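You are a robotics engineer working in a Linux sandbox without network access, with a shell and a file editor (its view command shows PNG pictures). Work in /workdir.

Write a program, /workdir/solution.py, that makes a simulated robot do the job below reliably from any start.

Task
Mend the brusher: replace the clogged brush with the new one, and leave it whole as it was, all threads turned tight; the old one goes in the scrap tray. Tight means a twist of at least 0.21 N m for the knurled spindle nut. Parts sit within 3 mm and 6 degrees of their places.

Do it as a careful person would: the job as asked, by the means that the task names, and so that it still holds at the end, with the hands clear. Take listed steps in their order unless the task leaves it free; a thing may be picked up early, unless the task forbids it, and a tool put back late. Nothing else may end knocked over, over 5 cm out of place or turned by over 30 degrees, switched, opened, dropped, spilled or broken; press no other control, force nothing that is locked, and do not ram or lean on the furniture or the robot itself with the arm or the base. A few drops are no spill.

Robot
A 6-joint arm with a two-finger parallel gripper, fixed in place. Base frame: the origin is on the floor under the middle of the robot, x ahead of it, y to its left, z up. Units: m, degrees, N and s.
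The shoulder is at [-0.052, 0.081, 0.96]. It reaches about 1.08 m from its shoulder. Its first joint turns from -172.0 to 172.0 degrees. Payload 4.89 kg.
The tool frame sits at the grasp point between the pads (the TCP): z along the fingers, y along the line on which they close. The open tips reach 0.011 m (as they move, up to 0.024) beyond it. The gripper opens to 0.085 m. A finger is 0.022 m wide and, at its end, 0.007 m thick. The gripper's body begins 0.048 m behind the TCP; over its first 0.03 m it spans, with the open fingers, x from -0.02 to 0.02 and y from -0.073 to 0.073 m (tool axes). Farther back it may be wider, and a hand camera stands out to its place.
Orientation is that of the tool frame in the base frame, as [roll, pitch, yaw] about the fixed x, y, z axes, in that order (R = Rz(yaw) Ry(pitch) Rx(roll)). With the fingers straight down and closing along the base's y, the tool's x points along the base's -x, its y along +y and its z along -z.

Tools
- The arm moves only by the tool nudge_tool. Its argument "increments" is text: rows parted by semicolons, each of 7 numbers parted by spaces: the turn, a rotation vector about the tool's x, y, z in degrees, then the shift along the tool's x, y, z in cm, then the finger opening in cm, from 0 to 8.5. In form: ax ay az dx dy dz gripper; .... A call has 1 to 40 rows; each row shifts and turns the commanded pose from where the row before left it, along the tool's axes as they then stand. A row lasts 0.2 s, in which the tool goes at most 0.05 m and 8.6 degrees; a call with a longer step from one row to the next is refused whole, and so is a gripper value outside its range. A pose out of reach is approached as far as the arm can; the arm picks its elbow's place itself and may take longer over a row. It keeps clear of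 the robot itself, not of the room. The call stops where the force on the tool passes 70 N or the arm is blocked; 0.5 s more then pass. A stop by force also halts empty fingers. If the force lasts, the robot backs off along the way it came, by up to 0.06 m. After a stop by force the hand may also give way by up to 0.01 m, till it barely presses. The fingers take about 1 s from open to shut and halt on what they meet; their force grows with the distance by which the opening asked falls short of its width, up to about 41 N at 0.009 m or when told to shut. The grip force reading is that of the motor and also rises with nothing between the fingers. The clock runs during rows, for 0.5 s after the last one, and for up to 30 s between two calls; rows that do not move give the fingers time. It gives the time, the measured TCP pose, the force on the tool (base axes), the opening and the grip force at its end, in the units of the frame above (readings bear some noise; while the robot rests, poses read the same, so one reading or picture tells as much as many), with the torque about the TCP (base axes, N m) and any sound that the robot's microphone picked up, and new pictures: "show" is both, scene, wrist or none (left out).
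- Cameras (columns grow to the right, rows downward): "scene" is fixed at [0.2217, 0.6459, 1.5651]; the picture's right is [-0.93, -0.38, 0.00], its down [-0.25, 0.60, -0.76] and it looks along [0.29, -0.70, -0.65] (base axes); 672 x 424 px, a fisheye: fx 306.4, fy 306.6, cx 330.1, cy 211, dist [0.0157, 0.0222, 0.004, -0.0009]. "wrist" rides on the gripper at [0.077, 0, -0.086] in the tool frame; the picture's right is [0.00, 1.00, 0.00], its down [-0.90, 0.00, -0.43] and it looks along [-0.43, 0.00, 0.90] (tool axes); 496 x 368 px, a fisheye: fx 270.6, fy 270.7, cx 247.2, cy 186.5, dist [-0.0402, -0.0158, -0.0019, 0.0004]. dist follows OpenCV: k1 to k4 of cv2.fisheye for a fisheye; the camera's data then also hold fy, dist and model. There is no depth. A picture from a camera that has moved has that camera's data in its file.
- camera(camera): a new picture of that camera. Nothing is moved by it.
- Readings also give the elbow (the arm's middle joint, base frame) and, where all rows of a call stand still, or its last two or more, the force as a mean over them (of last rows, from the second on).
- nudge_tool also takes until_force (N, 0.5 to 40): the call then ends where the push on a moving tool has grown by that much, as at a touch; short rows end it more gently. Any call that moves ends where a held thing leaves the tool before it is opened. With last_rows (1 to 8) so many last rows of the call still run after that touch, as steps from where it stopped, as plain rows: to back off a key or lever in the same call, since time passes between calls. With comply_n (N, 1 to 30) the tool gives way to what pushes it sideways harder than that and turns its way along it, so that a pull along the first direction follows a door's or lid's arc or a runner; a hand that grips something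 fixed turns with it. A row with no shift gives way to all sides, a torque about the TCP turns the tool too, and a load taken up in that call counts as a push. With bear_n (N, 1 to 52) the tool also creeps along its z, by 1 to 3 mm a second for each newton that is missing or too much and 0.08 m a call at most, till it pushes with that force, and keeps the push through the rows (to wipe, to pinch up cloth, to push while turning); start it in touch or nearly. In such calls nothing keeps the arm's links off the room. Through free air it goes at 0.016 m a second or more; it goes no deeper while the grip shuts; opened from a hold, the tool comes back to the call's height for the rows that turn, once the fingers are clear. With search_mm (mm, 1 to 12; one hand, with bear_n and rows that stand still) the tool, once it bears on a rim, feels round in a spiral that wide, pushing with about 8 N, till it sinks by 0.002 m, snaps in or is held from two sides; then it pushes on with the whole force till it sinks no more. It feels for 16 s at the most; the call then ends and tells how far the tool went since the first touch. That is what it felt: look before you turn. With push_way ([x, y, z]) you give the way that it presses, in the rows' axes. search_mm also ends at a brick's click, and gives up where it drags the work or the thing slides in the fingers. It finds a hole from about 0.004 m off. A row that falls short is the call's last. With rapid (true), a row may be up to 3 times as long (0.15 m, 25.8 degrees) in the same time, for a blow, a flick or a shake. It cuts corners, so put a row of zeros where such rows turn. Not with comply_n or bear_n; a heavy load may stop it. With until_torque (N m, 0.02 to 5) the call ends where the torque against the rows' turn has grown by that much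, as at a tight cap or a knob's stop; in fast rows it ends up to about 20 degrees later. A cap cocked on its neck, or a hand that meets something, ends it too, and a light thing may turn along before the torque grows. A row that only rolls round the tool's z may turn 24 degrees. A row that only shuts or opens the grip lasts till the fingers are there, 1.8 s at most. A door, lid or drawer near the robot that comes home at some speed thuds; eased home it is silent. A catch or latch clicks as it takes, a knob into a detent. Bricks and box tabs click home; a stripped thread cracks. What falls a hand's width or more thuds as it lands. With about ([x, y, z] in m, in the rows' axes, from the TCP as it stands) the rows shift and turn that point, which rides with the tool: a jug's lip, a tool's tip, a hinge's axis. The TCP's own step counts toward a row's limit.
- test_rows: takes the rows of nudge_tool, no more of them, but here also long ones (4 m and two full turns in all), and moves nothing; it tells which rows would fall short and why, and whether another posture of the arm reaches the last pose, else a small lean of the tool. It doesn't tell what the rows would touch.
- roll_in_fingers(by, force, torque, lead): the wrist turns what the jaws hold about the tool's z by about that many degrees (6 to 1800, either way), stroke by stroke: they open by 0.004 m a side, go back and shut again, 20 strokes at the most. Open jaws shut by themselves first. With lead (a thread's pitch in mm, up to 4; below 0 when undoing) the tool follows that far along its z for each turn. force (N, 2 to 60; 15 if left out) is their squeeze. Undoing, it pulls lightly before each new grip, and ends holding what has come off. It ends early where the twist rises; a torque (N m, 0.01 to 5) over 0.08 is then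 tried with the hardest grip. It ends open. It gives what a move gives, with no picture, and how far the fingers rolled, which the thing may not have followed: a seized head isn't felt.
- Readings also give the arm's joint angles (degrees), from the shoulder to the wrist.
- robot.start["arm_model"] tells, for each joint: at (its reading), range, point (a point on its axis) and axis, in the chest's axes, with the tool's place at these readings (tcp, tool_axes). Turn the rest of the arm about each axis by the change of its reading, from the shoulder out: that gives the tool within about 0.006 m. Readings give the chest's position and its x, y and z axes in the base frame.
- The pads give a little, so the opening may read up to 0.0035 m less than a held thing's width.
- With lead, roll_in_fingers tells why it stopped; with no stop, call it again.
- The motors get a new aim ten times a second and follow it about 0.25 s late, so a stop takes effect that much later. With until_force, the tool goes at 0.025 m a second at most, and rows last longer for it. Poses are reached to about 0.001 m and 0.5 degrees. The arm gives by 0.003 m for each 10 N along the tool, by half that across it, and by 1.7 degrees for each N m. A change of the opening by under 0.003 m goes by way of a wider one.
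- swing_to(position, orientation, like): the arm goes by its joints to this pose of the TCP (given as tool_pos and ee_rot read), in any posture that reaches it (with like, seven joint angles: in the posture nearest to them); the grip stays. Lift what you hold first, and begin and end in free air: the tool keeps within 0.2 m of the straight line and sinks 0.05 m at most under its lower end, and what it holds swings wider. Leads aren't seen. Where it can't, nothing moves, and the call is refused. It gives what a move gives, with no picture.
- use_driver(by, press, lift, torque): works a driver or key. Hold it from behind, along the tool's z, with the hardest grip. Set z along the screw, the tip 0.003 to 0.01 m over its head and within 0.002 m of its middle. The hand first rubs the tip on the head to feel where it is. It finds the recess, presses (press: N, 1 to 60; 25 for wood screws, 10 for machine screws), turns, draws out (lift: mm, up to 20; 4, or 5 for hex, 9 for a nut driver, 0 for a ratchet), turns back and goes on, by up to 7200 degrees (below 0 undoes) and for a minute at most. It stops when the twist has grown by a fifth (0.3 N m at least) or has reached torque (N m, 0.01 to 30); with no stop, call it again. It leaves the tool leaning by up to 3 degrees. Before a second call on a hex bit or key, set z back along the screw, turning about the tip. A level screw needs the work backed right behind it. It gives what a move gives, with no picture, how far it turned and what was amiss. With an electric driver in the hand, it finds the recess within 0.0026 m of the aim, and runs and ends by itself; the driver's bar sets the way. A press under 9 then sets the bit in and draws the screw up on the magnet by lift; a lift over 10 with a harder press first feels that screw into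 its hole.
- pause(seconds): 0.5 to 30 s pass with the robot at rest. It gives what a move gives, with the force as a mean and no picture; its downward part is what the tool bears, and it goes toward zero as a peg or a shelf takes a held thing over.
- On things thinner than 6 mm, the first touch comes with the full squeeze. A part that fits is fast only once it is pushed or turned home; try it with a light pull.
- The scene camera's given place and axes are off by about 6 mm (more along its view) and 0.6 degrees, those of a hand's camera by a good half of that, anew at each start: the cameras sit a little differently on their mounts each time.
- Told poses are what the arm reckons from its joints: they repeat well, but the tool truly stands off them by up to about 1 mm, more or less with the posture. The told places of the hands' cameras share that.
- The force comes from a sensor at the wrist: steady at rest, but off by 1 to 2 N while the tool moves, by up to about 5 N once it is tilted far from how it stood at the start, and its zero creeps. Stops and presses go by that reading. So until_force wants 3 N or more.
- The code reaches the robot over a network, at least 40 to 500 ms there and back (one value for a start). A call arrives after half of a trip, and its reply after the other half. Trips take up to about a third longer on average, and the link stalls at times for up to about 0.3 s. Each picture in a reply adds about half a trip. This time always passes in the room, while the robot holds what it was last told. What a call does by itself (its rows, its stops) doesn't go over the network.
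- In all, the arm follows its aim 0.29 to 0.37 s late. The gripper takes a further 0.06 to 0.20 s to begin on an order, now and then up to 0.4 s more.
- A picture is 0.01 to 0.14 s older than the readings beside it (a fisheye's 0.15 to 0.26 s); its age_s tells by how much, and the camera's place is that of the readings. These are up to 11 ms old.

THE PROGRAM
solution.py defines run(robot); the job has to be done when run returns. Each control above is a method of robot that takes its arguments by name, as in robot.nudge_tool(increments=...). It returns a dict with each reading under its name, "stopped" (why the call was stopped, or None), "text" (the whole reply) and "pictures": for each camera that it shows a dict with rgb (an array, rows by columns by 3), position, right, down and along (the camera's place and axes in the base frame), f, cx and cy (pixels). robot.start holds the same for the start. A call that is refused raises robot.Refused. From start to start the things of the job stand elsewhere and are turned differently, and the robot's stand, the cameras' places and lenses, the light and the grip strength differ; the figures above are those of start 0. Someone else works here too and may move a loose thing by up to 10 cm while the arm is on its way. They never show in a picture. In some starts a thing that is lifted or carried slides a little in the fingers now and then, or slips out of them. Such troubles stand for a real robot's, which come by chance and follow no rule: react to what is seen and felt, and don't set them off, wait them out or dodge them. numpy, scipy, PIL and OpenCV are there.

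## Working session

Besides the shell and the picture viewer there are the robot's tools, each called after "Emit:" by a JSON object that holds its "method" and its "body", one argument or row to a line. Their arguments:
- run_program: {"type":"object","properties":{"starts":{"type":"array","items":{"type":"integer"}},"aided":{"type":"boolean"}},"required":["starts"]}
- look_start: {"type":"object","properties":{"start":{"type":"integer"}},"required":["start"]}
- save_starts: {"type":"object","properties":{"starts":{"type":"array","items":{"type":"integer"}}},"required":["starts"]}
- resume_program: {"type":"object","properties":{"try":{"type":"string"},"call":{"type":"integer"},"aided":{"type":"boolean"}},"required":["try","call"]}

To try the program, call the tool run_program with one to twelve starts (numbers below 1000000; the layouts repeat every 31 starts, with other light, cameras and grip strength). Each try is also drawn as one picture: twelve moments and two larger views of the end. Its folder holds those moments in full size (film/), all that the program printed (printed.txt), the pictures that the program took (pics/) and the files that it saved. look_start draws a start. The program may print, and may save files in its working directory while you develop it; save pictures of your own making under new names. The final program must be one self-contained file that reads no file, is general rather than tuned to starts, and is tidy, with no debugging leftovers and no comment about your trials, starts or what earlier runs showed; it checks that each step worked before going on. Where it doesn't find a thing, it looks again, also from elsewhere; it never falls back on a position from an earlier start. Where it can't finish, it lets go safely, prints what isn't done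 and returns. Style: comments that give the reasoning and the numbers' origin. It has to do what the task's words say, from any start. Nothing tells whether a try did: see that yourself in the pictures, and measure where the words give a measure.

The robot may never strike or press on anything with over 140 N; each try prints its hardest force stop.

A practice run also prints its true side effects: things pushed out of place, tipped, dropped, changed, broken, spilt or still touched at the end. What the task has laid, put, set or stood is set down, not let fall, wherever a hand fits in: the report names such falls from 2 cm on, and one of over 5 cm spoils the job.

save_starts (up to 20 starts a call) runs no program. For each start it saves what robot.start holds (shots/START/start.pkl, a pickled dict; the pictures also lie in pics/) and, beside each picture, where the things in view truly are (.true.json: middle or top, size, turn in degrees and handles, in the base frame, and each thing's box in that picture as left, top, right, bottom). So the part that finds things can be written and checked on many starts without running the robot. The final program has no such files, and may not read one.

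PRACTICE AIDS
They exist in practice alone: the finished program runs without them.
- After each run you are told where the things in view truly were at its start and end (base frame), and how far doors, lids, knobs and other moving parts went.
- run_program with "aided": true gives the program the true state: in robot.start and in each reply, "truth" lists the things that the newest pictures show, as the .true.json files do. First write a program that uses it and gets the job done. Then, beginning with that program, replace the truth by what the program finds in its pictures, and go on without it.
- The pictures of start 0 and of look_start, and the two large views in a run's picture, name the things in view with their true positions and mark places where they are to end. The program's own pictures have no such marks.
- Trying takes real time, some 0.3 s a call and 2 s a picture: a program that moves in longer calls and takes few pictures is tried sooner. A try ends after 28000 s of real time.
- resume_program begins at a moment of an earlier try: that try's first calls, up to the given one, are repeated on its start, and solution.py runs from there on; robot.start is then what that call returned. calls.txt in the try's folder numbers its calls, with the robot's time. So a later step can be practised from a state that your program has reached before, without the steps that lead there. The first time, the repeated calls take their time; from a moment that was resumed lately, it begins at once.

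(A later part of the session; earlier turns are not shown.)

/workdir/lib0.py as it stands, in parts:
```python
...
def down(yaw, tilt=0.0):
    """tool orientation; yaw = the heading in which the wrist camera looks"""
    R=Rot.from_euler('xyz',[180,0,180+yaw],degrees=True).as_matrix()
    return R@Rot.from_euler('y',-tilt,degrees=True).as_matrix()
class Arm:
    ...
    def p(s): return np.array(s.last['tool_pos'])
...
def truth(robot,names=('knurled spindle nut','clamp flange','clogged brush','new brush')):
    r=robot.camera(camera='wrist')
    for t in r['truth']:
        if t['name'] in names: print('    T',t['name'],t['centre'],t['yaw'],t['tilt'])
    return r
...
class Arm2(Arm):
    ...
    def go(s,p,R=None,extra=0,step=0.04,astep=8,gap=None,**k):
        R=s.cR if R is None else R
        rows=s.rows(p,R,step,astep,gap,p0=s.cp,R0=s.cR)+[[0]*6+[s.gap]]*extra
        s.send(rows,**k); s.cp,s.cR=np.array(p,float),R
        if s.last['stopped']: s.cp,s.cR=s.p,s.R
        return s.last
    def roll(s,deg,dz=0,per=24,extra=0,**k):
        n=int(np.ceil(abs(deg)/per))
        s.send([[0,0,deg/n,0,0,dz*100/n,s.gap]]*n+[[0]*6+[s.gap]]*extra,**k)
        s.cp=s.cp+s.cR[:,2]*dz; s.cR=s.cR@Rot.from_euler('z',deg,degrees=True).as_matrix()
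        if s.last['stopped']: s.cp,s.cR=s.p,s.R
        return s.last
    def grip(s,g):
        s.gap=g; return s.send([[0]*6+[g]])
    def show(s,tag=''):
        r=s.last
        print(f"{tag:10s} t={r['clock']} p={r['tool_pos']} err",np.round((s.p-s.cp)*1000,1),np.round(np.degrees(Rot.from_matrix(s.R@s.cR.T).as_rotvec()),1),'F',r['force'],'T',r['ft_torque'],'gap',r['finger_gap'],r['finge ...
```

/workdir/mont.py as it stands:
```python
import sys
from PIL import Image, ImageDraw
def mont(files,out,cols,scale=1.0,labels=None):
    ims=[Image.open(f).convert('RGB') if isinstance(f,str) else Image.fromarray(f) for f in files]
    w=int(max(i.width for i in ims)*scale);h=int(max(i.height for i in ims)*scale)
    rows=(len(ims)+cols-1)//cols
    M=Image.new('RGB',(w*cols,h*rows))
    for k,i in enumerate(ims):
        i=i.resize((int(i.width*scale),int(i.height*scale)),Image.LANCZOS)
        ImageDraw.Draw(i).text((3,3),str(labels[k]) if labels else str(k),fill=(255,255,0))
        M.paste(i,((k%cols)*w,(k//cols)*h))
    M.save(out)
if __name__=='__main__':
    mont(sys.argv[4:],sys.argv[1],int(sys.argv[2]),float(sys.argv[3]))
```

```bash
cd /workdir; cat runs/007_start0/printed.txt | head -75
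```

```text
           t=5.4 p=[0.6701, 0.4577, 0.9501] err [ 0.1 -0.3  0.1] [-0.1 -0.1 -0.3] F [-0.6, 0.7, 0.2] T [-0.12, -0.06, 0.01] gap 0.0451 0.0 j6 150.0  
           t=7.5 p=[0.6699, 0.4575, 0.8925] err [-0.1 -0.5  0.5] [-0.1 -0.1 -0.1] F [-0.8, -0.3, 1.2] T [0.06, -0.12, 0.01] gap 0.0451 0.0 j6 149.9  
grip       t=9.1 p=[0.6697, 0.4576, 0.8926] err [-0.3 -0.4  0.6] [-0.1 -0.1 -0. ] F [-1.4, 0.4, 1.4] T [0.05, -0.03, 0.02] gap 0.0313 40.4 j6 149.8  
slow       t=10.4 p=[0.6698, 0.4576, 0.8926] err [-0.2 -0.4  0.6] [-0.1 -0.1 -0.1] F [-0.7, 0.3, 0.7] T [0.08, 0.0, -0.06] gap 0.0313 39.8 j6 148.9  
slow       t=11.6 p=[0.6698, 0.4576, 0.8926] err [-0.2 -0.4  0.6] [-0.1 -0.1 -0.2] F [-0.3, 0.4, -0.1] T [-0.01, -0.06, -0.02] gap 0.0313 40.0 j6 148.0  
slow       t=12.9 p=[0.6698, 0.4576, 0.8926] err [-0.2 -0.4  0.6] [-0.1 -0.1 -0.1] F [-0.3, -0.6, 0.4] T [0.19, 0.02, -0.04] gap 0.0313 40.1 j6 146.9  
slow       t=14.1 p=[0.6698, 0.4576, 0.8926] err [-0.2 -0.4  0.6] [-0.1 -0.2 -0.2] F [-0.6, 0.2, 0.1] T [0.1, -0.01, -0.02] gap 0.0313 40.0 j6 146.0  
slow       t=15.3 p=[0.6698, 0.4576, 0.8926] err [-0.2 -0.4  0.6] [-0.1 -0.2 -0.2] F [-0.5, 1.1, 0.6] T [-0.15, -0.08, -0.01] gap 0.0313 39.6 j6 145.0  
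slow       t=16.6 p=[0.6698, 0.4576, 0.8926] err [-0.2 -0.4  0.6] [-0.1 -0.2 -0.2] F [-0.7, 1.4, 1.1] T [-0.25, -0.14, 0.0] gap 0.0313 39.2 j6 144.0  
slow       t=17.8 p=[0.6698, 0.4576, 0.8926] err [-0.2 -0.4  0.6] [-0.1 -0.3 -0.2] F [-0.9, 0.8, 1.0] T [0.01, -0.1, -0.02] gap 0.0313 39.7 j6 143.0  
slow       t=19.1 p=[0.6698, 0.4576, 0.8925] err [-0.2 -0.4  0.5] [-0.2 -0.2 -0.2] F [-0.5, 0.6, 0.9] T [0.04, -0.04, -0.01] gap 0.0313 39.9 j6 142.0  
slow       t=20.3 p=[0.6699, 0.4575, 0.8925] err [-0.1 -0.5  0.5] [-0.2 -0.2 -0.2] F [-0.7, 0.5, 1.4] T [-0.08, -0.13, -0.02] gap 0.0313 40.2 j6 141.1  
slow       t=21.6 p=[0.6699, 0.4575, 0.8925] err [-0.1 -0.5  0.5] [-0.2 -0.3 -0.2] F [-0.7, 0.9, 0.7] T [0.0, -0.05, -0.01] gap 0.0313 40.0 j6 140.1  
slow       t=22.8 p=[0.6699, 0.4575, 0.8925] err [-0.1 -0.5  0.5] [-0.2 -0.3 -0.3] F [0.0, 0.2, 0.9] T [0.04, 0.04, -0.03] gap 0.0313 40.1 j6 139.1  
slow       t=24.0 p=[0.6699, 0.4575, 0.8925] err [-0.1 -0.5  0.5] [ 0.2 -0.3 -0.3] F [0.7, 1.1, 0.3] T [-0.18, 0.03, -0.01] gap 0.0313 39.3 j6 138.0  
slow       t=25.3 p=[0.67, 0.4576, 0.8924] err [ 0.  -0.4  0.4] [ 0.1 -0.  -0.2] F [-0.6, 0.4, 0.6] T [-0.06, -0.09, 0.01] gap 0.0308 38.9 j6 134.9  
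slow       t=26.5 p=[0.6701, 0.4576, 0.8924] err [ 0.1 -0.4  0.4] [ 0.1 -0.1  0.1] F [-0.7, -0.7, 0.4] T [0.07, -0.1, -0.04] gap 0.0308 39.0 j6 131.7  
slow       t=27.8 p=[0.6701, 0.4576, 0.8924] err [ 0.1 -0.4  0.4] [ 0.1 -0.1 -0.2] F [0.2, -0.7, 0.8] T [0.06, -0.02, -0.02] gap 0.0308 38.9 j6 128.9  
slow       t=29.0 p=[0.6702, 0.4575, 0.8924] err [ 0.2 -0.5  0.4] [ 0.1 -0.1 -0.1] F [0.4, -0.1, 0.7] T [-0.01, 0.05, -0.03] gap 0.0308 38.7 j6 125.9  
slow       t=30.2 p=[0.6702, 0.4575, 0.8925] err [ 0.2 -0.5  0.5] [ 0.1 -0.1 -0. ] F [0.5, -0.3, 0.1] T [-0.04, -0.1, 0.0] gap 0.0308 38.7 j6 122.7  
slow       t=31.5 p=[0.6703, 0.4575, 0.8925] err [ 0.3 -0.5  0.5] [ 0.1 -0.1 -0. ] F [-1.0, 0.0, 0.4] T [0.0, -0.18, 0.02] gap 0.0308 38.7 j6 119.7  
undo       t=34.7 p=[0.6696, 0.4585, 0.8937] err [-0.4  0.5  0.4] [0.2 0.1 0.1] F [-0.9, 2.5, -0.2] T [-0.04, 0.02, -0.02] gap 0.0308 38.6 j6 -150.4  
 pull      t=36.1 p=[0.6696, 0.4585, 0.8937] err [-0.4  0.5 -1.6] [0.2 0.1 0.2] F [0.2, 3.3, -3.9] T [0.02, -0.01, 0.01] gap 0.0308 38.9 j6 -150.4  
    T knurled spindle nut [0.67, 0.458, 0.876] -107.0 0
 open      t=39.1 p=[0.6701, 0.4576, 0.8939] err [ 0.1 -0.4  0.6] [ 0.1 -0.   0.1] F [-0.3, 0.3, 0.0] T [-0.04, -0.06, 0.02] gap 0.0416 0.0 j6 -150.3  
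 back      t=42.6 p=[0.6702, 0.4577, 0.8941] err [ 0.2 -0.3  0.8] [-0.1 -0.1 -0.4] F [-0.1, 0.2, 0.2] T [-0.03, 0.0, -0.01] gap 0.0416 0.2 j6 150.2  
 grip      t=44.0 p=[0.67, 0.4577, 0.8942] err [ 0.  -0.3  0.9] [-0.  -0.  -0.2] F [-1.2, 0.3, 0.0] T [-0.01, -0.03, -0.03] gap 0.0321 40.5 j6 150.0  
undo       t=47.5 p=[0.6695, 0.4589, 0.8953] err [-0.5  0.9  0.5] [0.1 0.1 0.1] F [-1.4, 1.4, 2.6] T [0.02, 0.02, -0.03] gap 0.0321 40.9 j6 -150.3  
 pull      t=48.9 p=[0.6695, 0.4588, 0.8954] err [-0.5  0.8 -1.4] [0.1 0.1 0.1] F [-0.4, 3.0, -1.3] T [0.06, -0.02, 0.01] gap 0.0321 40.7 j6 -150.3  
    T knurled spindle nut [0.67, 0.458, 0.877] -167.0 0
up         t=51.1 p=[0.6696, 0.4589, 0.8955] err [ -0.4   0.9 -21.3] [-0.1  0.6  0.1] F [8.1, 7.7, -38.6] T [0.17, -0.23, 0.02] gap 0.0321 41.2 j6 -150.4  
    T new brush [0.773, 0.413, 0.752] -49.0 0
    T clamp flange [0.67, 0.458, 0.861] -45.0 0
    T knurled spindle nut [0.67, 0.458, 0.877] -167.0 0
    T clogged brush [0.67, 0.458, 0.844] -45.0 0
```

```bash
cd /workdir; cat lib0.py > solution.py; cat >> solution.py <<'E'
def run(robot):
    a=Arm2(robot)
    B=np.array([0.67,0.458,0]); f=np.array([1,1,0])/2**.5; l=np.array([-1,1,0])/2**.5
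    a.go(B+0.95*Z,down(45),gap=4.5)
    a.roll(168); a.show()
    a.go(B+0.892*Z,step=0.01); a.show()
    a.grip(2.0); a.show('grip')
    for i in range(14):
        d=300
        a.roll(-d,-1.75e-3*d/360); a.show('undo')
        z0=a.p[2]
        a.go(a.cp+0.003*Z,extra=2); a.show(' pull')
        if a.p[2]-z0>0.0015: break
        a.go(a.cp-0.003*Z)
        a.grip(4.2)
        a.roll(300)
        a.grip(2.0)
    truth(robot)
    a.go(a.cp+0.03*Z,step=0.005); a.show('up')
    a.go(a.cp,down(45)); truth(robot)
    def put(P,z,tag):
        a.go(P+0.95*Z); a.go(P+(z+0.02)*Z); a.show(tag); truth(robot)
        a.go(P+(z-0.01)*Z,until_force=4,step=0.002); a.show(tag+' down')
        a.go(a.cp,extra=2); a.show(tag+' rest')
        a.grip(5.5); truth(robot)
        a.go(P+0.82*Z); truth(robot)
        a.go(P+0.95*Z); truth(robot)
    N=B-0.13*f-0.05*l; F=B-0.13*f+0.05*l
    put(N,0.766,'nut')
    a.go(B+0.95*Z); truth(robot)
    a.go(B+0.91*Z); truth(robot)
    a.go(B+0.877*Z,step=0.01); a.grip(3.0); a.show('flange grip'); truth(robot)
    a.go(B+0.92*Z,step=0.005); a.show('flange up'); truth(robot)
    put(F,0.761,'flange')
    a.go(B+0.95*Z); truth(robot)
    a.go(B+0.91*Z); truth(robot)
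    a.go(B+0.869*Z,step=0.01); a.grip(2.5); a.show('brush grip'); truth(robot)
    a.go(B+0.93*Z,step=0.005); a.show('brush up'); truth(robot)
    put(np.array([0.565,0.684,0]),0.781,'old')
    a.go(B+0.95*Z); truth(robot)
    a.go(B+0.91*Z); truth(robot)
    a.go(B+0.95*Z)
    a.go(B-0.1*f+0.95*Z,down(45,20))
    a.go(B-0.04*f+0.88*Z,down(45,45)); truth(robot)
    a.go(B-0.1*f+0.95*Z,down(45,20))
    a.go(B-0.1*f+0.95*Z,down(45)); truth(robot)
E
```

```text
(no output)
```

Emit:
{"method": "run_program", "body": {
  "starts": [0],
  "aided": true
}}

```text
start 0: the program ran to its end; ended at 185 s after 114 calls; force stops 0; side effects: none; picture: runs/008_start0/film.png
truly, at the start (base frame, m): new brush middle [0.773, 0.413, 0.752], turned -49.0 degrees; clamp flange middle [0.67, 0.458, 0.861], turned -45.0 degrees; knurled spindle nut middle [0.67, 0.458, 0.874], turned -45.0 degrees; clogged brush middle [0.67, 0.458, 0.844], turned -45.0 degrees; scrap tray top [0.565, 0.684, 0.744], turned -6.0 degrees; blue plug middle [0.246, 0.671, 0.747], turned -45.0 degrees
truly, at the end (base frame, m): new brush middle [0.773, 0.413, 0.752], turned -49.0 degrees; clamp flange middle [0.543, 0.401, 0.745], turned -53.0 degrees; knurled spindle nut middle [0.613, 0.329, 0.748], turned 55.0 degrees; clogged brush middle [0.565, 0.683, 0.756], turned -45.0 degrees; scrap tray top [0.565, 0.684, 0.744], turned -6.0 degrees; scrap tray middle [0.565, 0.684, 0.755], turned -6.0 degrees; leaflet middle [0.827, 0.745, 0.873], turned -39.0 degrees
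413, 0.752] -49.0 0
    T clamp flange [0.543, 0.401, 0.745] -53.0 0
    T knurled spindle nut [0.613, 0.329, 0.748] 55.0 0
    T clogged brush [0.67, 0.458, 0.904] -45.0 0
old        t=162.3 p=[0.5653, 0.6842, 0.8018] err [0.3 0.2 0.8] [0. 0. 0.] F [-0.2, -0.1, -0.8] T [0.0, -0.04, 0.01] gap 0.0359 37.6 j6 -0.6  
    T new brush [0.773, 0.413, 0.752] -49.0 0
    T clamp flange [0.543, 0.401, 0.745] -53.0 0
    T knurled spindle nut [0.613, 0.329, 0.748] 55.0 0
    T clogged brush [0.565, 0.683, 0.777] -45.0 0
old down   t=166.0 p=[0.5657, 0.684, 0.7811] err [0. 0. 0.] [0. 0. 0.] F [-0.2, 0.0, 0.9] T [0.03, -0.02, -0.01] gap 0.0359 38.1 j6 -0.6 stopped in row 14: the force on the tool changed by as much as was asked; the commanded pose now lies on the row's line, as far along as the tool got [('stopped in row 14', "the force on the tool changed by as much as was asked; the commanded pose now lies on the row's line, as far along as the tool got")]
old rest   t=167.4 p=[0.5657, 0.684, 0.7811] err [0. 0. 0.] [0. 0. 0.] F [-0.4, 0.0, 0.8] T [0.01, -0.01, -0.01] gap 0.0359 37.9 j6 -0.6  
    T new brush [0.773, 0.413, 0.752] -49.0 0
    T clamp flange [0.543, 0.401, 0.745] -53.0 0
    T knurled spindle nut [0.613, 0.329, 0.748] 55.0 0
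    T clogged brush [0.565, 0.683, 0.756] -45.0 0
    T new brush [0.773, 0.413, 0.752] -49.0 0
    T clamp flange [0.543, 0.401, 0.745] -53.0 0
    T knurled spindle nut [0.613, 0.329, 0.748] 55.0 0
    T clogged brush [0.565, 0.683, 0.756] -45.0 0
    T new brush [0.773, 0.413, 0.752] -49.0 0
    T clamp flange [0.543, 0.401, 0.745] -53.0 0
    T knurled spindle nut [0.613, 0.329, 0.748] 55.0 0
    T clogged brush [0.565, 0.683, 0.756] -45.0 0
    T new brush [0.773, 0.413, 0.752] -49.0 0
    T clamp flange [0.543, 0.401, 0.745] -53.0 0
    T knurled spindle nut [0.613, 0.329, 0.748] 55.0 0
    T clogged brush [0.565, 0.683, 0.756] -45.0 0
    T new brush [0.773, 0.413, 0.752] -49.0 0
    T clamp flange [0.543, 0.401, 0.745] -53.0 0
    T knurled spindle nut [0.613, 0.329, 0.748] 55.0 0
    T clogged brush [0.565, 0.683, 0.756] -45.0 0
    T new brush [0.773, 0.413, 0.752] -49.0 0
    T clamp flange [0.543, 0.401, 0.745] -53.0 0
    T knurled spindle nut [0.613, 0.329, 0.748] 55.0 0
    T clogged brush [0.565, 0.683, 0.756] -45.0 0
    T new brush [0.773, 0.413, 0.752] -49.0 0
    T clamp flange [0.543, 0.401, 0.745] -53.0 0
    T knurled spindle nut [0.613, 0.329, 0.748] 55.0 0
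    T clogged brush [0.565, 0.683, 0.756] -45.0 0
```

```bash
cd /workdir; cat runs/008_start0/printed.txt | grep -v "T new" | awk '!/^    T/ || !seen[$0]++' ; ls runs/008_start0/pics/*wrist.png | wc -l
```

```text
           t=5.4 p=[0.6701, 0.4576, 0.9504] err [ 0.1 -0.4  0.4] [-0.1 -0.  -0.3] F [-0.8, 0.6, 0.1] T [-0.1, -0.1, 0.02] gap 0.0451 0.0 j6 150.1  
           t=7.5 p=[0.67, 0.4573, 0.8923] err [ 0.  -0.7  0.3] [-0.1 -0.  -0.1] F [-0.7, -0.3, 1.4] T [0.06, -0.11, 0.01] gap 0.0451 0.0 j6 149.9  
grip       t=9.1 p=[0.6697, 0.4575, 0.8925] err [-0.3 -0.5  0.5] [-0.1 -0.  -0.1] F [-2.2, 0.8, 1.8] T [0.1, -0.1, 0.01] gap 0.0313 39.8 j6 149.9  
undo       t=12.7 p=[0.6695, 0.4586, 0.8937] err [-0.5  0.6  0.2] [ 0.1 -0.2  0. ] F [-0.8, 2.8, 0.7] T [0.06, -0.02, -0.03] gap 0.0308 38.6 j6 -150.2  
 pull      t=14.1 p=[0.6695, 0.4586, 0.8936] err [-0.5  0.6 -2.9] [ 0.2 -0.2  0.2] F [0.5, 3.0, -4.3] T [0.15, -0.02, 0.03] gap 0.0308 39.2 j6 -150.4  
undo       t=25.1 p=[0.6697, 0.4585, 0.895] err [-0.3  0.5  0.1] [ 0.2 -0.   0.1] F [-1.9, 2.4, 0.2] T [0.04, -0.1, -0.02] gap 0.0321 40.9 j6 -150.3  
 pull      t=26.6 p=[0.6697, 0.4585, 0.895] err [-0.3  0.5 -2.9] [ 0.2 -0.   0.1] F [-0.6, 3.4, -5.3] T [0.12, -0.18, -0.02] gap 0.0321 40.4 j6 -150.3  
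undo       t=37.4 p=[0.6696, 0.4588, 0.8966] err [-0.4  0.8  0.2] [ 0.1  0.1 -0.1] F [-1.8, 1.8, 0.5] T [0.02, -0.04, -0.02] gap 0.0313 40.6 j6 -150.1  
 pull      t=38.9 p=[0.6696, 0.4587, 0.8966] err [-0.4  0.7 -2.8] [ 0.1  0.2 -0.1] F [0.0, 3.6, -5.7] T [0.03, -0.08, -0.01] gap 0.0313 40.9 j6 -150.1  
undo       t=49.7 p=[0.6697, 0.4586, 0.8976] err [-0.3  0.6 -0.2] [ 0.2 -0.1 -0.1] F [-1.6, 1.8, 1.0] T [0.07, -0.04, -0.04] gap 0.0308 39.8 j6 -150.1  
 pull      t=51.1 p=[0.6697, 0.4586, 0.8976] err [-0.3  0.6 -3.2] [ 0.2 -0.1  0. ] F [-0.1, 3.4, -4.6] T [0.12, -0.06, 0.0] gap 0.0308 39.4 j6 -150.2  
undo       t=62.2 p=[0.6697, 0.4587, 0.899] err [-0.3  0.7 -0.3] [ 0.2 -0.   0.1] F [-2.0, 3.7, 0.3] T [0.15, 0.02, -0.02] gap 0.0321 40.4 j6 -150.3  
 pull      t=63.7 p=[0.6697, 0.4587, 0.899] err [-0.3  0.7 -3.3] [ 0.1 -0.   0.1] F [-0.6, 3.3, -5.4] T [0.26, -0.06, -0.01] gap 0.0321 40.8 j6 -150.3  
undo       t=74.5 p=[0.6695, 0.4584, 0.9006] err [-0.5  0.4 -0.2] [0.2 0.1 0.1] F [-1.6, 3.0, 0.3] T [0.05, 0.02, -0.04] gap 0.0313 41.0 j6 -150.3  
 pull      t=75.9 p=[0.6695, 0.4584, 0.9006] err [-0.5  0.4 -3.2] [0.2 0.1 0.1] F [-2.4, 0.8, -2.8] T [0.03, -0.02, -0.04] gap 0.0313 41.0 j6 -150.3  
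undo       t=86.7 p=[0.6701, 0.4585, 0.9018] err [ 0.1  0.5 -0.4] [ 0.1 -0.1  0.2] F [-0.8, 2.9, 0.4] T [0.01, -0.03, -0.03] gap 0.0308 38.5 j6 -150.4  
 pull      t=88.2 p=[0.6701, 0.4585, 0.9018] err [ 0.1  0.5 -3.4] [ 0.1 -0.   0.3] F [0.4, 3.6, -5.4] T [0.07, -0.08, -0.01] gap 0.0308 38.6 j6 -150.5  
undo       t=99.4 p=[0.6697, 0.4581, 0.9022] err [-0.3  0.1 -1.5] [ 0.2 -0.   0.2] F [-1.6, 3.4, -1.0] T [-0.08, -0.03, -0.01] gap 0.0316 41.1 j6 -150.5  
 pull      t=100.8 p=[0.6695, 0.4579, 0.9044] err [-0.5 -0.1 -2.3] [ 0.2 -0.   0.2] F [-0.6, 3.3, -1.4] T [0.01, 0.09, 0.0] gap 0.0316 40.8 j6 -150.5  
    T clamp flange [0.67, 0.458, 0.861] -45.0 0
    T knurled spindle nut [0.67, 0.458, 0.888] -168.0 0
    T clogged brush [0.67, 0.458, 0.844] -45.0 0
up         t=103.4 p=[0.67, 0.4577, 0.9356] err [ 0.  -0.3 -1.1] [ 0.1 -0.  -0. ] F [-0.6, 0.5, -1.5] T [-0.08, -0.11, -0.02] gap 0.0316 41.0 j6 -150.3  
    T knurled spindle nut [0.669, 0.457, 0.919] 55.0 0
nut        t=111.5 p=[0.614, 0.3306, 0.7849] err [ 0.6 -0.1 -1.1] [-0.1 -0.2  0.1] F [0.0, 0.4, 0.0] T [-0.07, 0.01, 0.01] gap 0.0316 41.3 j6 -26.3  
    T knurled spindle nut [0.613, 0.329, 0.768] 55.0 0
nut down   t=115.2 p=[0.6143, 0.3305, 0.7651] err [0. 0. 0.] [0. 0. 0.] F [-0.6, 0.3, 0.0] T [-0.04, -0.09, 0.02] gap 0.0316 41.0 j6 -26.3 stopped in row 13: the force on the tool changed by as much as was asked; the commanded pose now lies on the row's line, as far along as the tool got [('stopped in row 13', "the force on the tool changed by as much as was asked; the commanded pose now lies on the row's line, as far along as the tool got")]
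nut rest   t=116.7 p=[0.6143, 0.3305, 0.7651] err [0. 0. 0.] [0. 0. 0.] F [-0.5, 0.4, 0.3] T [-0.05, -0.08, 0.02] gap 0.0316 40.3 j6 -26.3  
    T knurled spindle nut [0.613, 0.329, 0.748] 55.0 0
flange grip t=128.7 p=[0.6697, 0.4577, 0.8773] err [-0.3 -0.3  0.3] [0. 0. 0.] F [-0.6, -0.3, 1.1] T [0.02, -0.07, 0.01] gap 0.04 34.3 j6 -18.3  
    T clamp flange [0.671, 0.458, 0.861] -45.0 0
    T clogged brush [0.671, 0.458, 0.844] -45.0 0
flange up  t=131.6 p=[0.6697, 0.4577, 0.9203] err [-0.3 -0.3  0.3] [0. 0. 0.] F [-0.3, 0.3, -0.6] T [-0.05, -0.04, -0.03] gap 0.04 34.4 j6 -18.3  
    T clamp flange [0.67, 0.458, 0.904] -45.0 0
flange     t=135.4 p=[0.5422, 0.4004, 0.7818] err [-0.5 -1.   0.8] [0. 0. 0.] F [0.4, -0.2, 0.5] T [0.0, 0.06, 0.01] gap 0.0397 33.3 j6 -17.7  
    T clamp flange [0.543, 0.401, 0.766] -52.0 0
flange down t=139.0 p=[0.5423, 0.4007, 0.7631] err [0. 0. 0.] [0. 0. 0.] F [-0.1, 0.1, 0.0] T [-0.02, 0.01, 0.02] gap 0.0397 33.2 j6 -17.7 stopped in row 13: the force on the tool changed by as much as was asked; the commanded pose now lies on the row's line, as far along as the tool got [('stopped in row 13', "the force on the tool changed by as much as was asked; the commanded pose now lies on the row's line, as far along as the tool got")]
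flange rest t=140.4 p=[0.5423, 0.4007, 0.7631] err [0. 0. 0.] [0. 0. 0.] F [-0.3, 0.2, -0.1] T [-0.01, -0.04, 0.02] gap 0.0397 33.3 j6 -17.7  
    T clamp flange [0.543, 0.401, 0.745] -53.0 0
brush grip t=152.5 p=[0.671, 0.4584, 0.8692] err [1.  0.4 0.2] [0.1 0.1 0.1] F [-1.2, 1.9, 1.4] T [0.05, 0.07, 0.02] gap 0.0359 38.2 j6 -18.4  
brush up   t=156.3 p=[0.6707, 0.4581, 0.9296] err [ 0.7  0.1 -0.4] [0. 0. 0.] F [-0.4, -0.1, -0.1] T [0.0, -0.07, -0.02] gap 0.0359 37.1 j6 -18.3  
    T clogged brush [0.67, 0.458, 0.904] -45.0 0
old        t=162.3 p=[0.5653, 0.6842, 0.8018] err [0.3 0.2 0.8] [0. 0. 0.] F [-0.2, -0.1, -0.8] T [0.0, -0.04, 0.01] gap 0.0359 37.6 j6 -0.6  
    T clogged brush [0.565, 0.683, 0.777] -45.0 0
old down   t=166.0 p=[0.5657, 0.684, 0.7811] err [0. 0. 0.] [0. 0. 0.] F [-0.2, 0.0, 0.9] T [0.03, -0.02, -0.01] gap 0.0359 38.1 j6 -0.6 stopped in row 14: the force on the tool changed by as much as was asked; the commanded pose now lies on the row's line, as far along as the tool got [('stopped in row 14', "the force on the tool changed by as much as was asked; the commanded pose now lies on the row's line, as far along as the tool got")]
old rest   t=167.4 p=[0.5657, 0.684, 0.7811] err [0. 0. 0.] [0. 0. 0.] F [-0.4, 0.0, 0.8] T [0.01, -0.01, -0.01] gap 0.0359 37.9 j6 -0.6  
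    T clogged brush [0.565, 0.683, 0.756] -45.0 0
27
```

```bash
cd /workdir; python3 -c "
from mont import mont; import glob
f=sorted(glob.glob('runs/008_start0/pics/*wrist.png'))[1:]
i=[1,3,4,5,7,8,9,12,16,17,18,20,21,23,24,25]
mont([f[k] for k in i],'tmp/a.png',4,1.0,[f[k][-13:-10] for k in i])"
```

```text
(no output)
```

View /workdir/tmp/a.png

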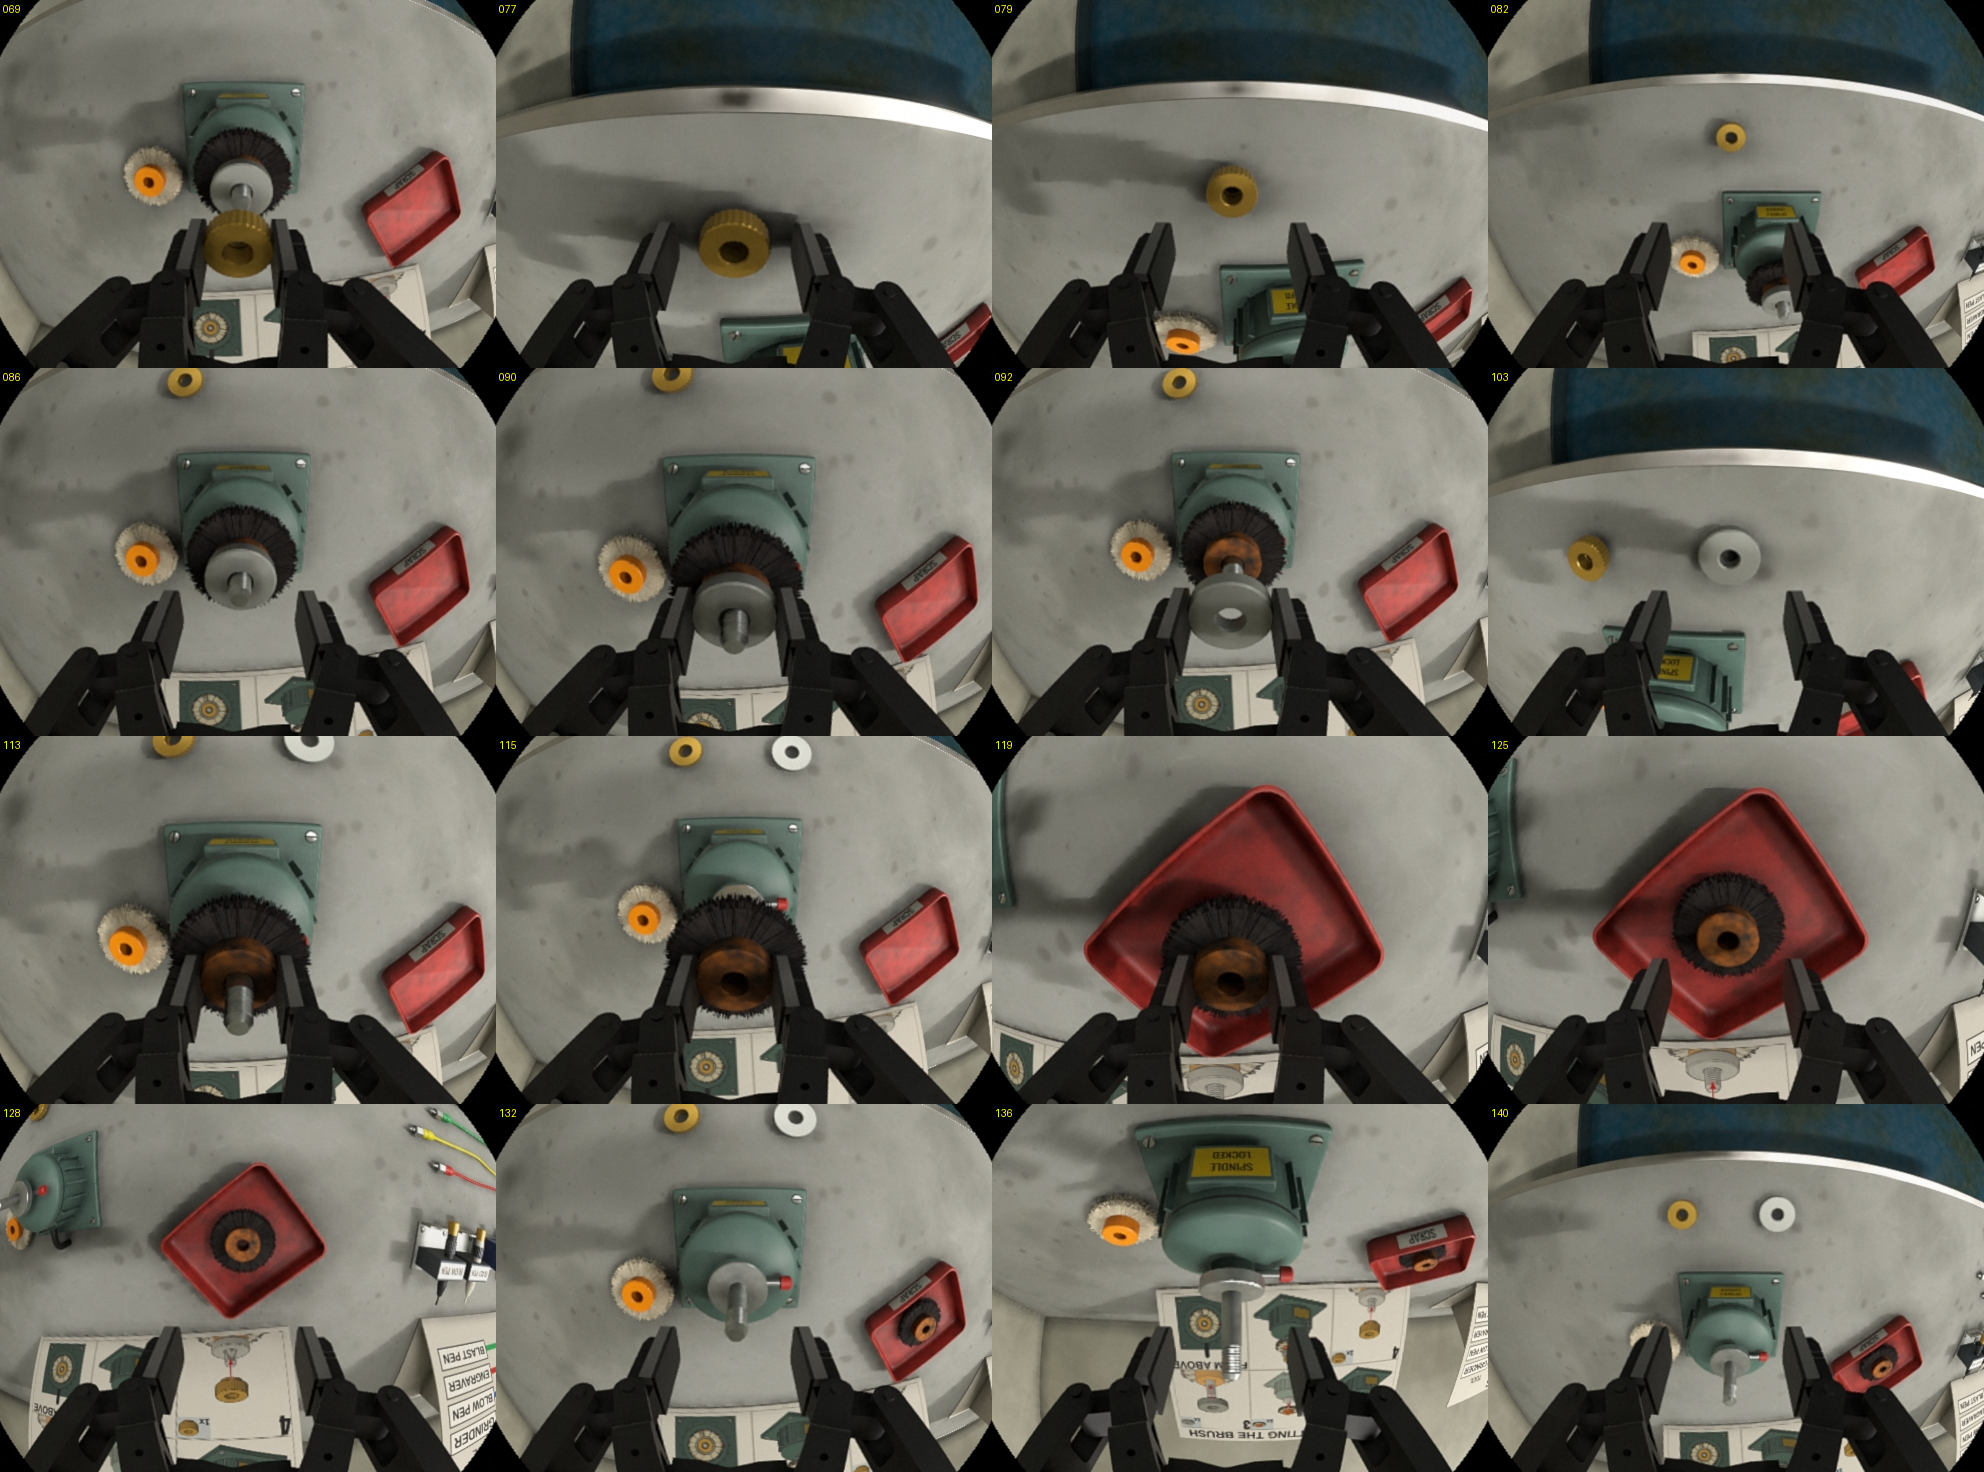

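```bash
cd /workdir; python3 - <<'E'
s=open('lib0.py').read()
s=s.replace("r['stopped'] or '',[ (k,r[k]) for k in r if k not in (","(r['stopped'] or '')[:70],[ (k,r[k]) for k in r if not k.startswith('stopped') and k not in (")
open('lib0.py','w').write(s)
E
cat lib0.py > solution.py; cat >> solution.py <<'E'
def run(robot):
    robot.start=robot.pause(seconds=0.5)
    a=Arm2(robot); a.gap=5.5
    B=np.array([0.67,0.458,0]); f=np.array([1,1,0])/2**.5; l=np.array([-1,1,0])/2**.5
    def pick(P,z,w,tag):
        a.go(P+0.95*Z,down(45),gap=5.5); a.go(P+(z+0.04)*Z); truth(robot)
        a.go(P+z*Z,step=0.01); a.grip(w-1.2); a.show(tag+' grip'); truth(robot)
        a.go(P+0.95*Z); a.show(tag+' up'); truth(robot)
    def fit(z,h,tag):
        a.go(B+0.95*Z); a.go(B+(0.882+h+0.006)*Z,step=0.01); a.show(tag+' over'); truth(robot)
        a.go(B+(z-0.004)*Z,until_force=5,step=0.002); a.show(tag+' down'); truth(robot)
    pick(np.array([0.773,0.413,0]),0.778,3.6,'new')
    fit(0.870,0.038,'new'); a.grip(5.5); a.go(B+0.95*Z); truth(robot)
    pick(np.array([0.543,0.401,0]),0.765,4.0,'flange')
    fit(0.881,0.025,'flange'); a.grip(5.5); a.go(B+0.95*Z); truth(robot)
    pick(np.array([0.613,0.329,0]),0.766,3.2,'nut')
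    a.go(B+0.95*Z); a.roll(-132); a.show()
    fit(0.895,0.026,'nut')
    a.go(a.cp-0.002*Z,extra=2); a.show('press')
    for i in range(7):
        a.roll(300,1.75e-3*300/360,until_torque=0.15); a.show('screw'); truth(robot,['knurled spindle nut'])
        if a.last['stopped']: break
        a.grip(4.2); a.show(' open'); a.roll(-300); a.grip(2.0); a.show(' grip')
E
```

```text
(no output)
```

Emit:
{"method": "resume_program", "body": {
  "try": "008_start0",
  "call": 114,
  "aided": true
}}

```text
start 0: the program ran to its end; ended at 324 s after 84 calls; force stops 0; side effects: bm nut is still touched; picture: runs/009_start0/film.png
truly, at the start (base frame, m): new brush middle [0.773, 0.413, 0.752], turned -49.0 degrees; clamp flange middle [0.67, 0.458, 0.861], turned -45.0 degrees; knurled spindle nut middle [0.67, 0.458, 0.874], turned -45.0 degrees; clogged brush middle [0.67, 0.458, 0.844], turned -45.0 degrees; scrap tray top [0.565, 0.684, 0.744], turned -6.0 degrees; blue plug middle [0.246, 0.671, 0.747], turned -45.0 degrees
truly, at the end (base frame, m): new brush middle [0.671, 0.458, 0.844], turned -49.0 degrees; clamp flange middle [0.671, 0.458, 0.861], turned -65.0 degrees; knurled spindle nut middle [0.67, 0.458, 0.876], turned -113.0 degrees; clogged brush middle [0.565, 0.683, 0.756], turned -45.0 degrees; scrap tray top [0.565, 0.684, 0.744], turned -6.0 degrees; scrap tray middle [0.565, 0.684, 0.755], turned -6.0 degrees; leaflet middle [0.827, 0.745, 0.873], turned -39.0 degrees
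.4585, 0.9012] err [-0.4 -0.2  1.1] [0.  0.3 0.3] F [2.1, 5.1, 0.0] T [-0.02, -0.03, 0.03] gap 0.0321 41.1 j6 149.8  
    T knurled spindle nut [0.67, 0.458, 0.882] 7.0 0
 open      t=277.5 p=[0.6706, 0.4585, 0.9012] err [-0.4 -0.2  1.1] [0.  0.3 0.3] F [-0.5, 0.1, 0.3] T [-0.01, -0.09, 0.02] gap 0.0421 0.1 j6 149.9  
 grip      t=282.6 p=[0.6703, 0.4586, 0.9012] err [-0.7 -0.1  1.1] [-0.1  0.2  0.4] F [0.8, 2.8, 0.7] T [0.03, 0.02, 0.0] gap 0.0316 40.7 j6 -150.1  
screw      t=286.0 p=[0.6702, 0.4585, 0.8998] err [-0.8 -0.2  1.1] [-0.1  0.2  0.1] F [0.1, 0.3, 0.1] T [0.0, -0.01, 0.03] gap 0.0316 40.1 j6 150.1  
    T knurled spindle nut [0.67, 0.458, 0.881] 67.0 0
 open      t=287.8 p=[0.6702, 0.4585, 0.8998] err [-0.8 -0.2  1.1] [-0.1  0.2  0.1] F [-0.3, -0.4, 0.0] T [0.02, -0.05, 0.0] gap 0.0416 0.0 j6 150.1  
 grip      t=292.9 p=[0.6706, 0.4586, 0.8998] err [-0.4 -0.1  1.1] [-0.2  0.1  0.3] F [-0.4, 2.5, 0.2] T [0.08, -0.1, -0.02] gap 0.0308 40.8 j6 -150.1  
screw      t=296.3 p=[0.6705, 0.4586, 0.8984] err [-0.5 -0.1  1.2] [0.  0.1 0.5] F [-0.1, 4.2, 0.7] T [-0.07, -0.34, 0.04] gap 0.0308 41.0 j6 149.7  
    T knurled spindle nut [0.67, 0.458, 0.879] 127.0 0
 open      t=298.1 p=[0.6701, 0.4572, 0.8983] err [-0.9 -1.5  1.1] [-0.2  0.4  0.3] F [-0.9, 0.5, -0.3] T [-0.09, -0.12, -0.02] gap 0.0416 0.1 j6 149.9  
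 grip      t=303.0 p=[0.6699, 0.4587, 0.8987] err [-1.1 -0.   1.5] [0.  0.3 0.4] F [0.2, 2.7, 0.3] T [0.04, -0.03, -0.02] gap 0.0321 40.7 j6 -150.1  
screw      t=306.4 p=[0.6701, 0.458, 0.897] err [-0.9 -0.7  1.2] [-0.1  0.3  0.3] F [-0.7, 0.7, 0.5] T [-0.04, -0.05, 0.01] gap 0.0321 41.1 j6 149.9  
    T knurled spindle nut [0.67, 0.458, 0.878] -173.0 0
 open      t=308.4 p=[0.6701, 0.458, 0.897] err [-0.9 -0.7  1.2] [-0.1  0.3  0.3] F [-0.2, -0.3, 0.3] T [0.03, -0.04, -0.02] gap 0.0421 0.2 j6 149.9  
 grip      t=313.4 p=[0.6702, 0.4585, 0.8971] err [-0.8 -0.2  1.3] [0.  0.3 0.4] F [-0.3, 1.7, 0.6] T [0.0, -0.08, 0.0] gap 0.0316 40.7 j6 -150.2  
screw      t=316.9 p=[0.6705, 0.4585, 0.8956] err [-0.6 -0.2  1.3] [-0.1  0.3  0.1] F [2.8, 2.4, 0.5] T [0.02, -0.03, 0.0] gap 0.0316 40.6 j6 150.1  
    T knurled spindle nut [0.67, 0.458, 0.876] -113.0 0
 open      t=319.1 p=[0.6699, 0.4571, 0.8957] err [-1.2 -1.6  1.4] [0.1 0.3 0.1] F [-0.6, 0.5, 0.5] T [-0.09, -0.1, -0.01] gap 0.0416 0.0 j6 150.0  
 grip      t=324.2 p=[0.6705, 0.4585, 0.896] err [-0.6 -0.2  1.7] [-0.1  0.4  0.2] F [0.0, 3.0, 0.1] T [0.02, -0.08, -0.01] gap 0.0308 41.1 j6 -150.0
```

```bash
cd /workdir; d=$(ls -d runs/* | tail -1); echo $d; cat $d/printed.txt | awk '!/^    T/ || !seen[$0]++'; tail -12 $d/calls.txt
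```

```text
runs/009_start0
    T new brush [0.773, 0.413, 0.752] -49.0 0
    T clamp flange [0.543, 0.401, 0.745] -53.0 0
    T knurled spindle nut [0.613, 0.329, 0.748] 55.0 0
    T clogged brush [0.565, 0.683, 0.756] -45.0 0
new grip   t=193.1 p=[0.7726, 0.4121, 0.7779] err [-0.4 -0.9 -0.1] [ 0.   0.  -0.3] F [0.0, -0.6, 1.0] T [0.09, 0.0, 0.03] gap 0.0359 41.0 j6 -24.1  
new up     t=195.3 p=[0.7731, 0.4125, 0.9508] err [ 0.1 -0.5  0.8] [ 0.   0.  -0.3] F [-0.7, 0.3, -0.5] T [-0.07, -0.1, 0.0] gap 0.0359 41.1 j6 -24.1  
    T new brush [0.774, 0.413, 0.925] -49.0 0
new over   t=198.4 p=[0.6699, 0.4578, 0.9266] err [-0.1 -0.2  0.6] [ 0.   0.  -0.3] F [-0.4, 0.0, 0.4] T [-0.01, -0.06, 0.01] gap 0.0359 40.7 j6 -17.9  
    T new brush [0.671, 0.459, 0.9] -49.0 0
new down   t=206.0 p=[0.67, 0.4578, 0.87] err [0. 0. 0.] [0. 0. 0.] F [0.2, 0.1, 1.1] T [-0.03, 0.01, -0.01] gap 0.0359 40.7 j6 -17.9 stopped in row 31: the force on the tool changed by as much as was ask 
    T new brush [0.671, 0.458, 0.844] -49.0 0
flange grip t=216.6 p=[0.543, 0.3998, 0.766] err [ 0.  -1.2  1. ] [-0.  -0.   0.2] F [-0.6, 0.1, 1.0] T [-0.02, -0.05, -0.02] gap 0.0397 40.9 j6 -18.0  
    T clamp flange [0.543, 0.4, 0.745] -53.0 0
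flange up  t=218.7 p=[0.543, 0.4002, 0.9504] err [ 0.  -0.8  0.4] [-0.  -0.   0.2] F [0.1, -0.2, 0.0] T [0.04, 0.04, -0.03] gap 0.0397 40.8 j6 -17.9  
    T clamp flange [0.544, 0.401, 0.929] -53.0 0
flange over t=222.3 p=[0.67, 0.4575, 0.9129] err [ 0.  -0.5 -0.1] [-0.  -0.   0.2] F [0.1, 0.6, 0.1] T [-0.1, 0.03, -0.01] gap 0.0383 39.0 j6 -18.5  
    T clamp flange [0.671, 0.458, 0.892] -65.0 0
flange down t=227.2 p=[0.6702, 0.4576, 0.8822] err [0. 0. 0.] [0. 0. 0.] F [-0.5, 0.1, 0.4] T [0.0, -0.1, -0.01] gap 0.0383 39.2 j6 -18.5 stopped in row 19: the force on the tool changed by as much as was ask 
    T clamp flange [0.671, 0.458, 0.861] -65.0 0
nut grip   t=238.0 p=[0.6125, 0.3289, 0.7661] err [-0.5 -0.1  0.1] [-0.1 -0.1 -0.2] F [-0.4, 0.1, 0.4] T [-0.01, -0.08, -0.01] gap 0.0316 40.8 j6 -26.0  
    T knurled spindle nut [0.613, 0.329, 0.749] 55.0 0
nut up     t=240.2 p=[0.6123, 0.3287, 0.9501] err [-0.7 -0.3  0.1] [-0.1  0.  -0.2] F [-0.2, 0.3, -1.1] T [-0.06, -0.02, -0.02] gap 0.0316 40.3 j6 -26.0  
    T knurled spindle nut [0.613, 0.329, 0.932] 55.0 0
           t=244.1 p=[0.6697, 0.4582, 0.9496] err [-0.3  0.2 -0.4] [-0.  -0.1 -0.2] F [0.0, 0.0, -0.4] T [0.01, 0.0, 0.01] gap 0.0316 40.2 j6 -149.9  
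nut over   t=246.8 p=[0.6702, 0.4585, 0.9137] err [ 0.2  0.5 -0.3] [-0.  -0.1 -0.4] F [-0.7, 0.2, -0.4] T [-0.03, -0.11, 0.0] gap 0.0316 40.6 j6 -149.8  
    T knurled spindle nut [0.669, 0.458, 0.896] -173.0 0
nut down   t=249.3 p=[0.671, 0.4587, 0.9065] err [0. 0. 0.] [0. 0. 0.] F [0.5, 0.2, 0.5] T [0.0, -0.05, -0.01] gap 0.0316 41.2 j6 -149.8 stopped in row 7: the force on the tool changed by as much as was aske 
    T knurled spindle nut [0.67, 0.458, 0.889] -173.0 0
press      t=251.0 p=[0.6708, 0.4587, 0.9068] err [-0.2  0.   2.3] [-0.1  0.2 -0. ] F [2.3, 1.3, 4.1] T [-0.02, -0.1, 0.0] gap 0.0316 41.1 j6 -149.8  
screw      t=254.5 p=[0.6707, 0.4597, 0.904] err [-0.3  1.   1. ] [0.1 0.2 0.2] F [1.7, 4.0, -0.4] T [0.09, -0.07, 0.0] gap 0.0316 40.9 j6 150.0  
    T knurled spindle nut [0.67, 0.458, 0.886] -113.0 0
 open      t=256.4 p=[0.6709, 0.4598, 0.904] err [-0.1  1.1  1. ] [-0.1  0.5  0.2] F [-0.6, 0.4, 0.3] T [-0.07, -0.1, -0.01] gap 0.0424 0.0 j6 150.0  
 grip      t=261.5 p=[0.6702, 0.4585, 0.9037] err [-0.8 -0.2  0.7] [-0.1  0.4  0.4] F [-0.2, 3.0, 0.2] T [-0.01, -0.08, -0.02] gap 0.0308 37.7 j6 -150.2  
screw      t=265.0 p=[0.6703, 0.4581, 0.9022] err [-0.7 -0.6  0.6] [-0.1  0.3  0.4] F [-0.9, 0.9, 1.5] T [-0.01, -0.16, 0.0] gap 0.0308 38.3 j6 149.8  
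    T knurled spindle nut [0.67, 0.458, 0.883] -53.0 0
 open      t=266.5 p=[0.6703, 0.4581, 0.9022] err [-0.7 -0.6  0.6] [-0.1  0.3  0.4] F [-1.4, 0.0, 1.1] T [-0.01, -0.22, -0.01] gap 0.0416 0.0 j6 149.8  
 grip      t=271.4 p=[0.6704, 0.4584, 0.9024] err [-0.6 -0.3  0.8] [0.  0.2 0.5] F [0.6, 3.1, 0.7] T [-0.06, 0.03, 0.01] gap 0.0321 41.0 j6 -150.3  
screw      t=274.9 p=[0.6706, 0.4585, 0.9012] err [-0.4 -0.2  1.1] [0.  0.3 0.3] F [2.1, 5.1, 0.0] T [-0.02, -0.03, 0.03] gap 0.0321 41.1 j6 149.8  
    T knurled spindle nut [0.67, 0.458, 0.882] 7.0 0
 open      t=277.5 p=[0.6706, 0.4585, 0.9012] err [-0.4 -0.2  1.1] [0.  0.3 0.3] F [-0.5, 0.1, 0.3] T [-0.01, -0.09, 0.02] gap 0.0421 0.1 j6 149.9  
 grip      t=282.6 p=[0.6703, 0.4586, 0.9012] err [-0.7 -0.1  1.1] [-0.1  0.2  0.4] F [0.8, 2.8, 0.7] T [0.03, 0.02, 0.0] gap 0.0316 40.7 j6 -150.1  
screw      t=286.0 p=[0.6702, 0.4585, 0.8998] err [-0.8 -0.2  1.1] [-0.1  0.2  0.1] F [0.1, 0.3, 0.1] T [0.0, -0.01, 0.03] gap 0.0316 40.1 j6 150.1  
    T knurled spindle nut [0.67, 0.458, 0.881] 67.0 0
 open      t=287.8 p=[0.6702, 0.4585, 0.8998] err [-0.8 -0.2  1.1] [-0.1  0.2  0.1] F [-0.3, -0.4, 0.0] T [0.02, -0.05, 0.0] gap 0.0416 0.0 j6 150.1  
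 grip      t=292.9 p=[0.6706, 0.4586, 0.8998] err [-0.4 -0.1  1.1] [-0.2  0.1  0.3] F [-0.4, 2.5, 0.2] T [0.08, -0.1, -0.02] gap 0.0308 40.8 j6 -150.1  
screw      t=296.3 p=[0.6705, 0.4586, 0.8984] err [-0.5 -0.1  1.2] [0.  0.1 0.5] F [-0.1, 4.2, 0.7] T [-0.07, -0.34, 0.04] gap 0.0308 41.0 j6 149.7  
    T knurled spindle nut [0.67, 0.458, 0.879] 127.0 0
 open      t=298.1 p=[0.6701, 0.4572, 0.8983] err [-0.9 -1.5  1.1] [-0.2  0.4  0.3] F [-0.9, 0.5, -0.3] T [-0.09, -0.12, -0.02] gap 0.0416 0.1 j6 149.9  
 grip      t=303.0 p=[0.6699, 0.4587, 0.8987] err [-1.1 -0.   1.5] [0.  0.3 0.4] F [0.2, 2.7, 0.3] T [0.04, -0.03, -0.02] gap 0.0321 40.7 j6 -150.1  
screw      t=306.4 p=[0.6701, 0.458, 0.897] err [-0.9 -0.7  1.2] [-0.1  0.3  0.3] F [-0.7, 0.7, 0.5] T [-0.04, -0.05, 0.01] gap 0.0321 41.1 j6 149.9  
    T knurled spindle nut [0.67, 0.458, 0.878] -173.0 0
 open      t=308.4 p=[0.6701, 0.458, 0.897] err [-0.9 -0.7  1.2] [-0.1  0.3  0.3] F [-0.2, -0.3, 0.3] T [0.03, -0.04, -0.02] gap 0.0421 0.2 j6 149.9  
 grip      t=313.4 p=[0.6702, 0.4585, 0.8971] err [-0.8 -0.2  1.3] [0.  0.3 0.4] F [-0.3, 1.7, 0.6] T [0.0, -0.08, 0.0] gap 0.0316 40.7 j6 -150.2  
screw      t=316.9 p=[0.6705, 0.4585, 0.8956] err [-0.6 -0.2  1.3] [-0.1  0.3  0.1] F [2.8, 2.4, 0.5] T [0.02, -0.03, 0.0] gap 0.0316 40.6 j6 150.1  
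    T knurled spindle nut [0.67, 0.458, 0.876] -113.0 0
 open      t=319.1 p=[0.6699, 0.4571, 0.8957] err [-1.2 -1.6  1.4] [0.1 0.3 0.1] F [-0.6, 0.5, 0.5] T [-0.09, -0.1, -0.01] gap 0.0416 0.0 j6 150.0  
 grip      t=324.2 p=[0.6705, 0.4585, 0.896] err [-0.6 -0.2  1.7] [-0.1  0.4  0.2] F [0.0, 3.0, 0.1] T [0.02, -0.08, -0.01] gap 0.0308 41.1 j6 -150.0  
187 301.5 s nudge_tool
188 303.0 s nudge_tool
189 306.4 s nudge_tool
190 306.6 s camera
191 308.4 s nudge_tool
192 311.8 s nudge_tool
193 313.4 s nudge_tool
194 316.9 s nudge_tool
195 317.1 s camera
196 319.1 s nudge_tool
197 322.6 s nudge_tool
198 324.2 s nudge_tool
```

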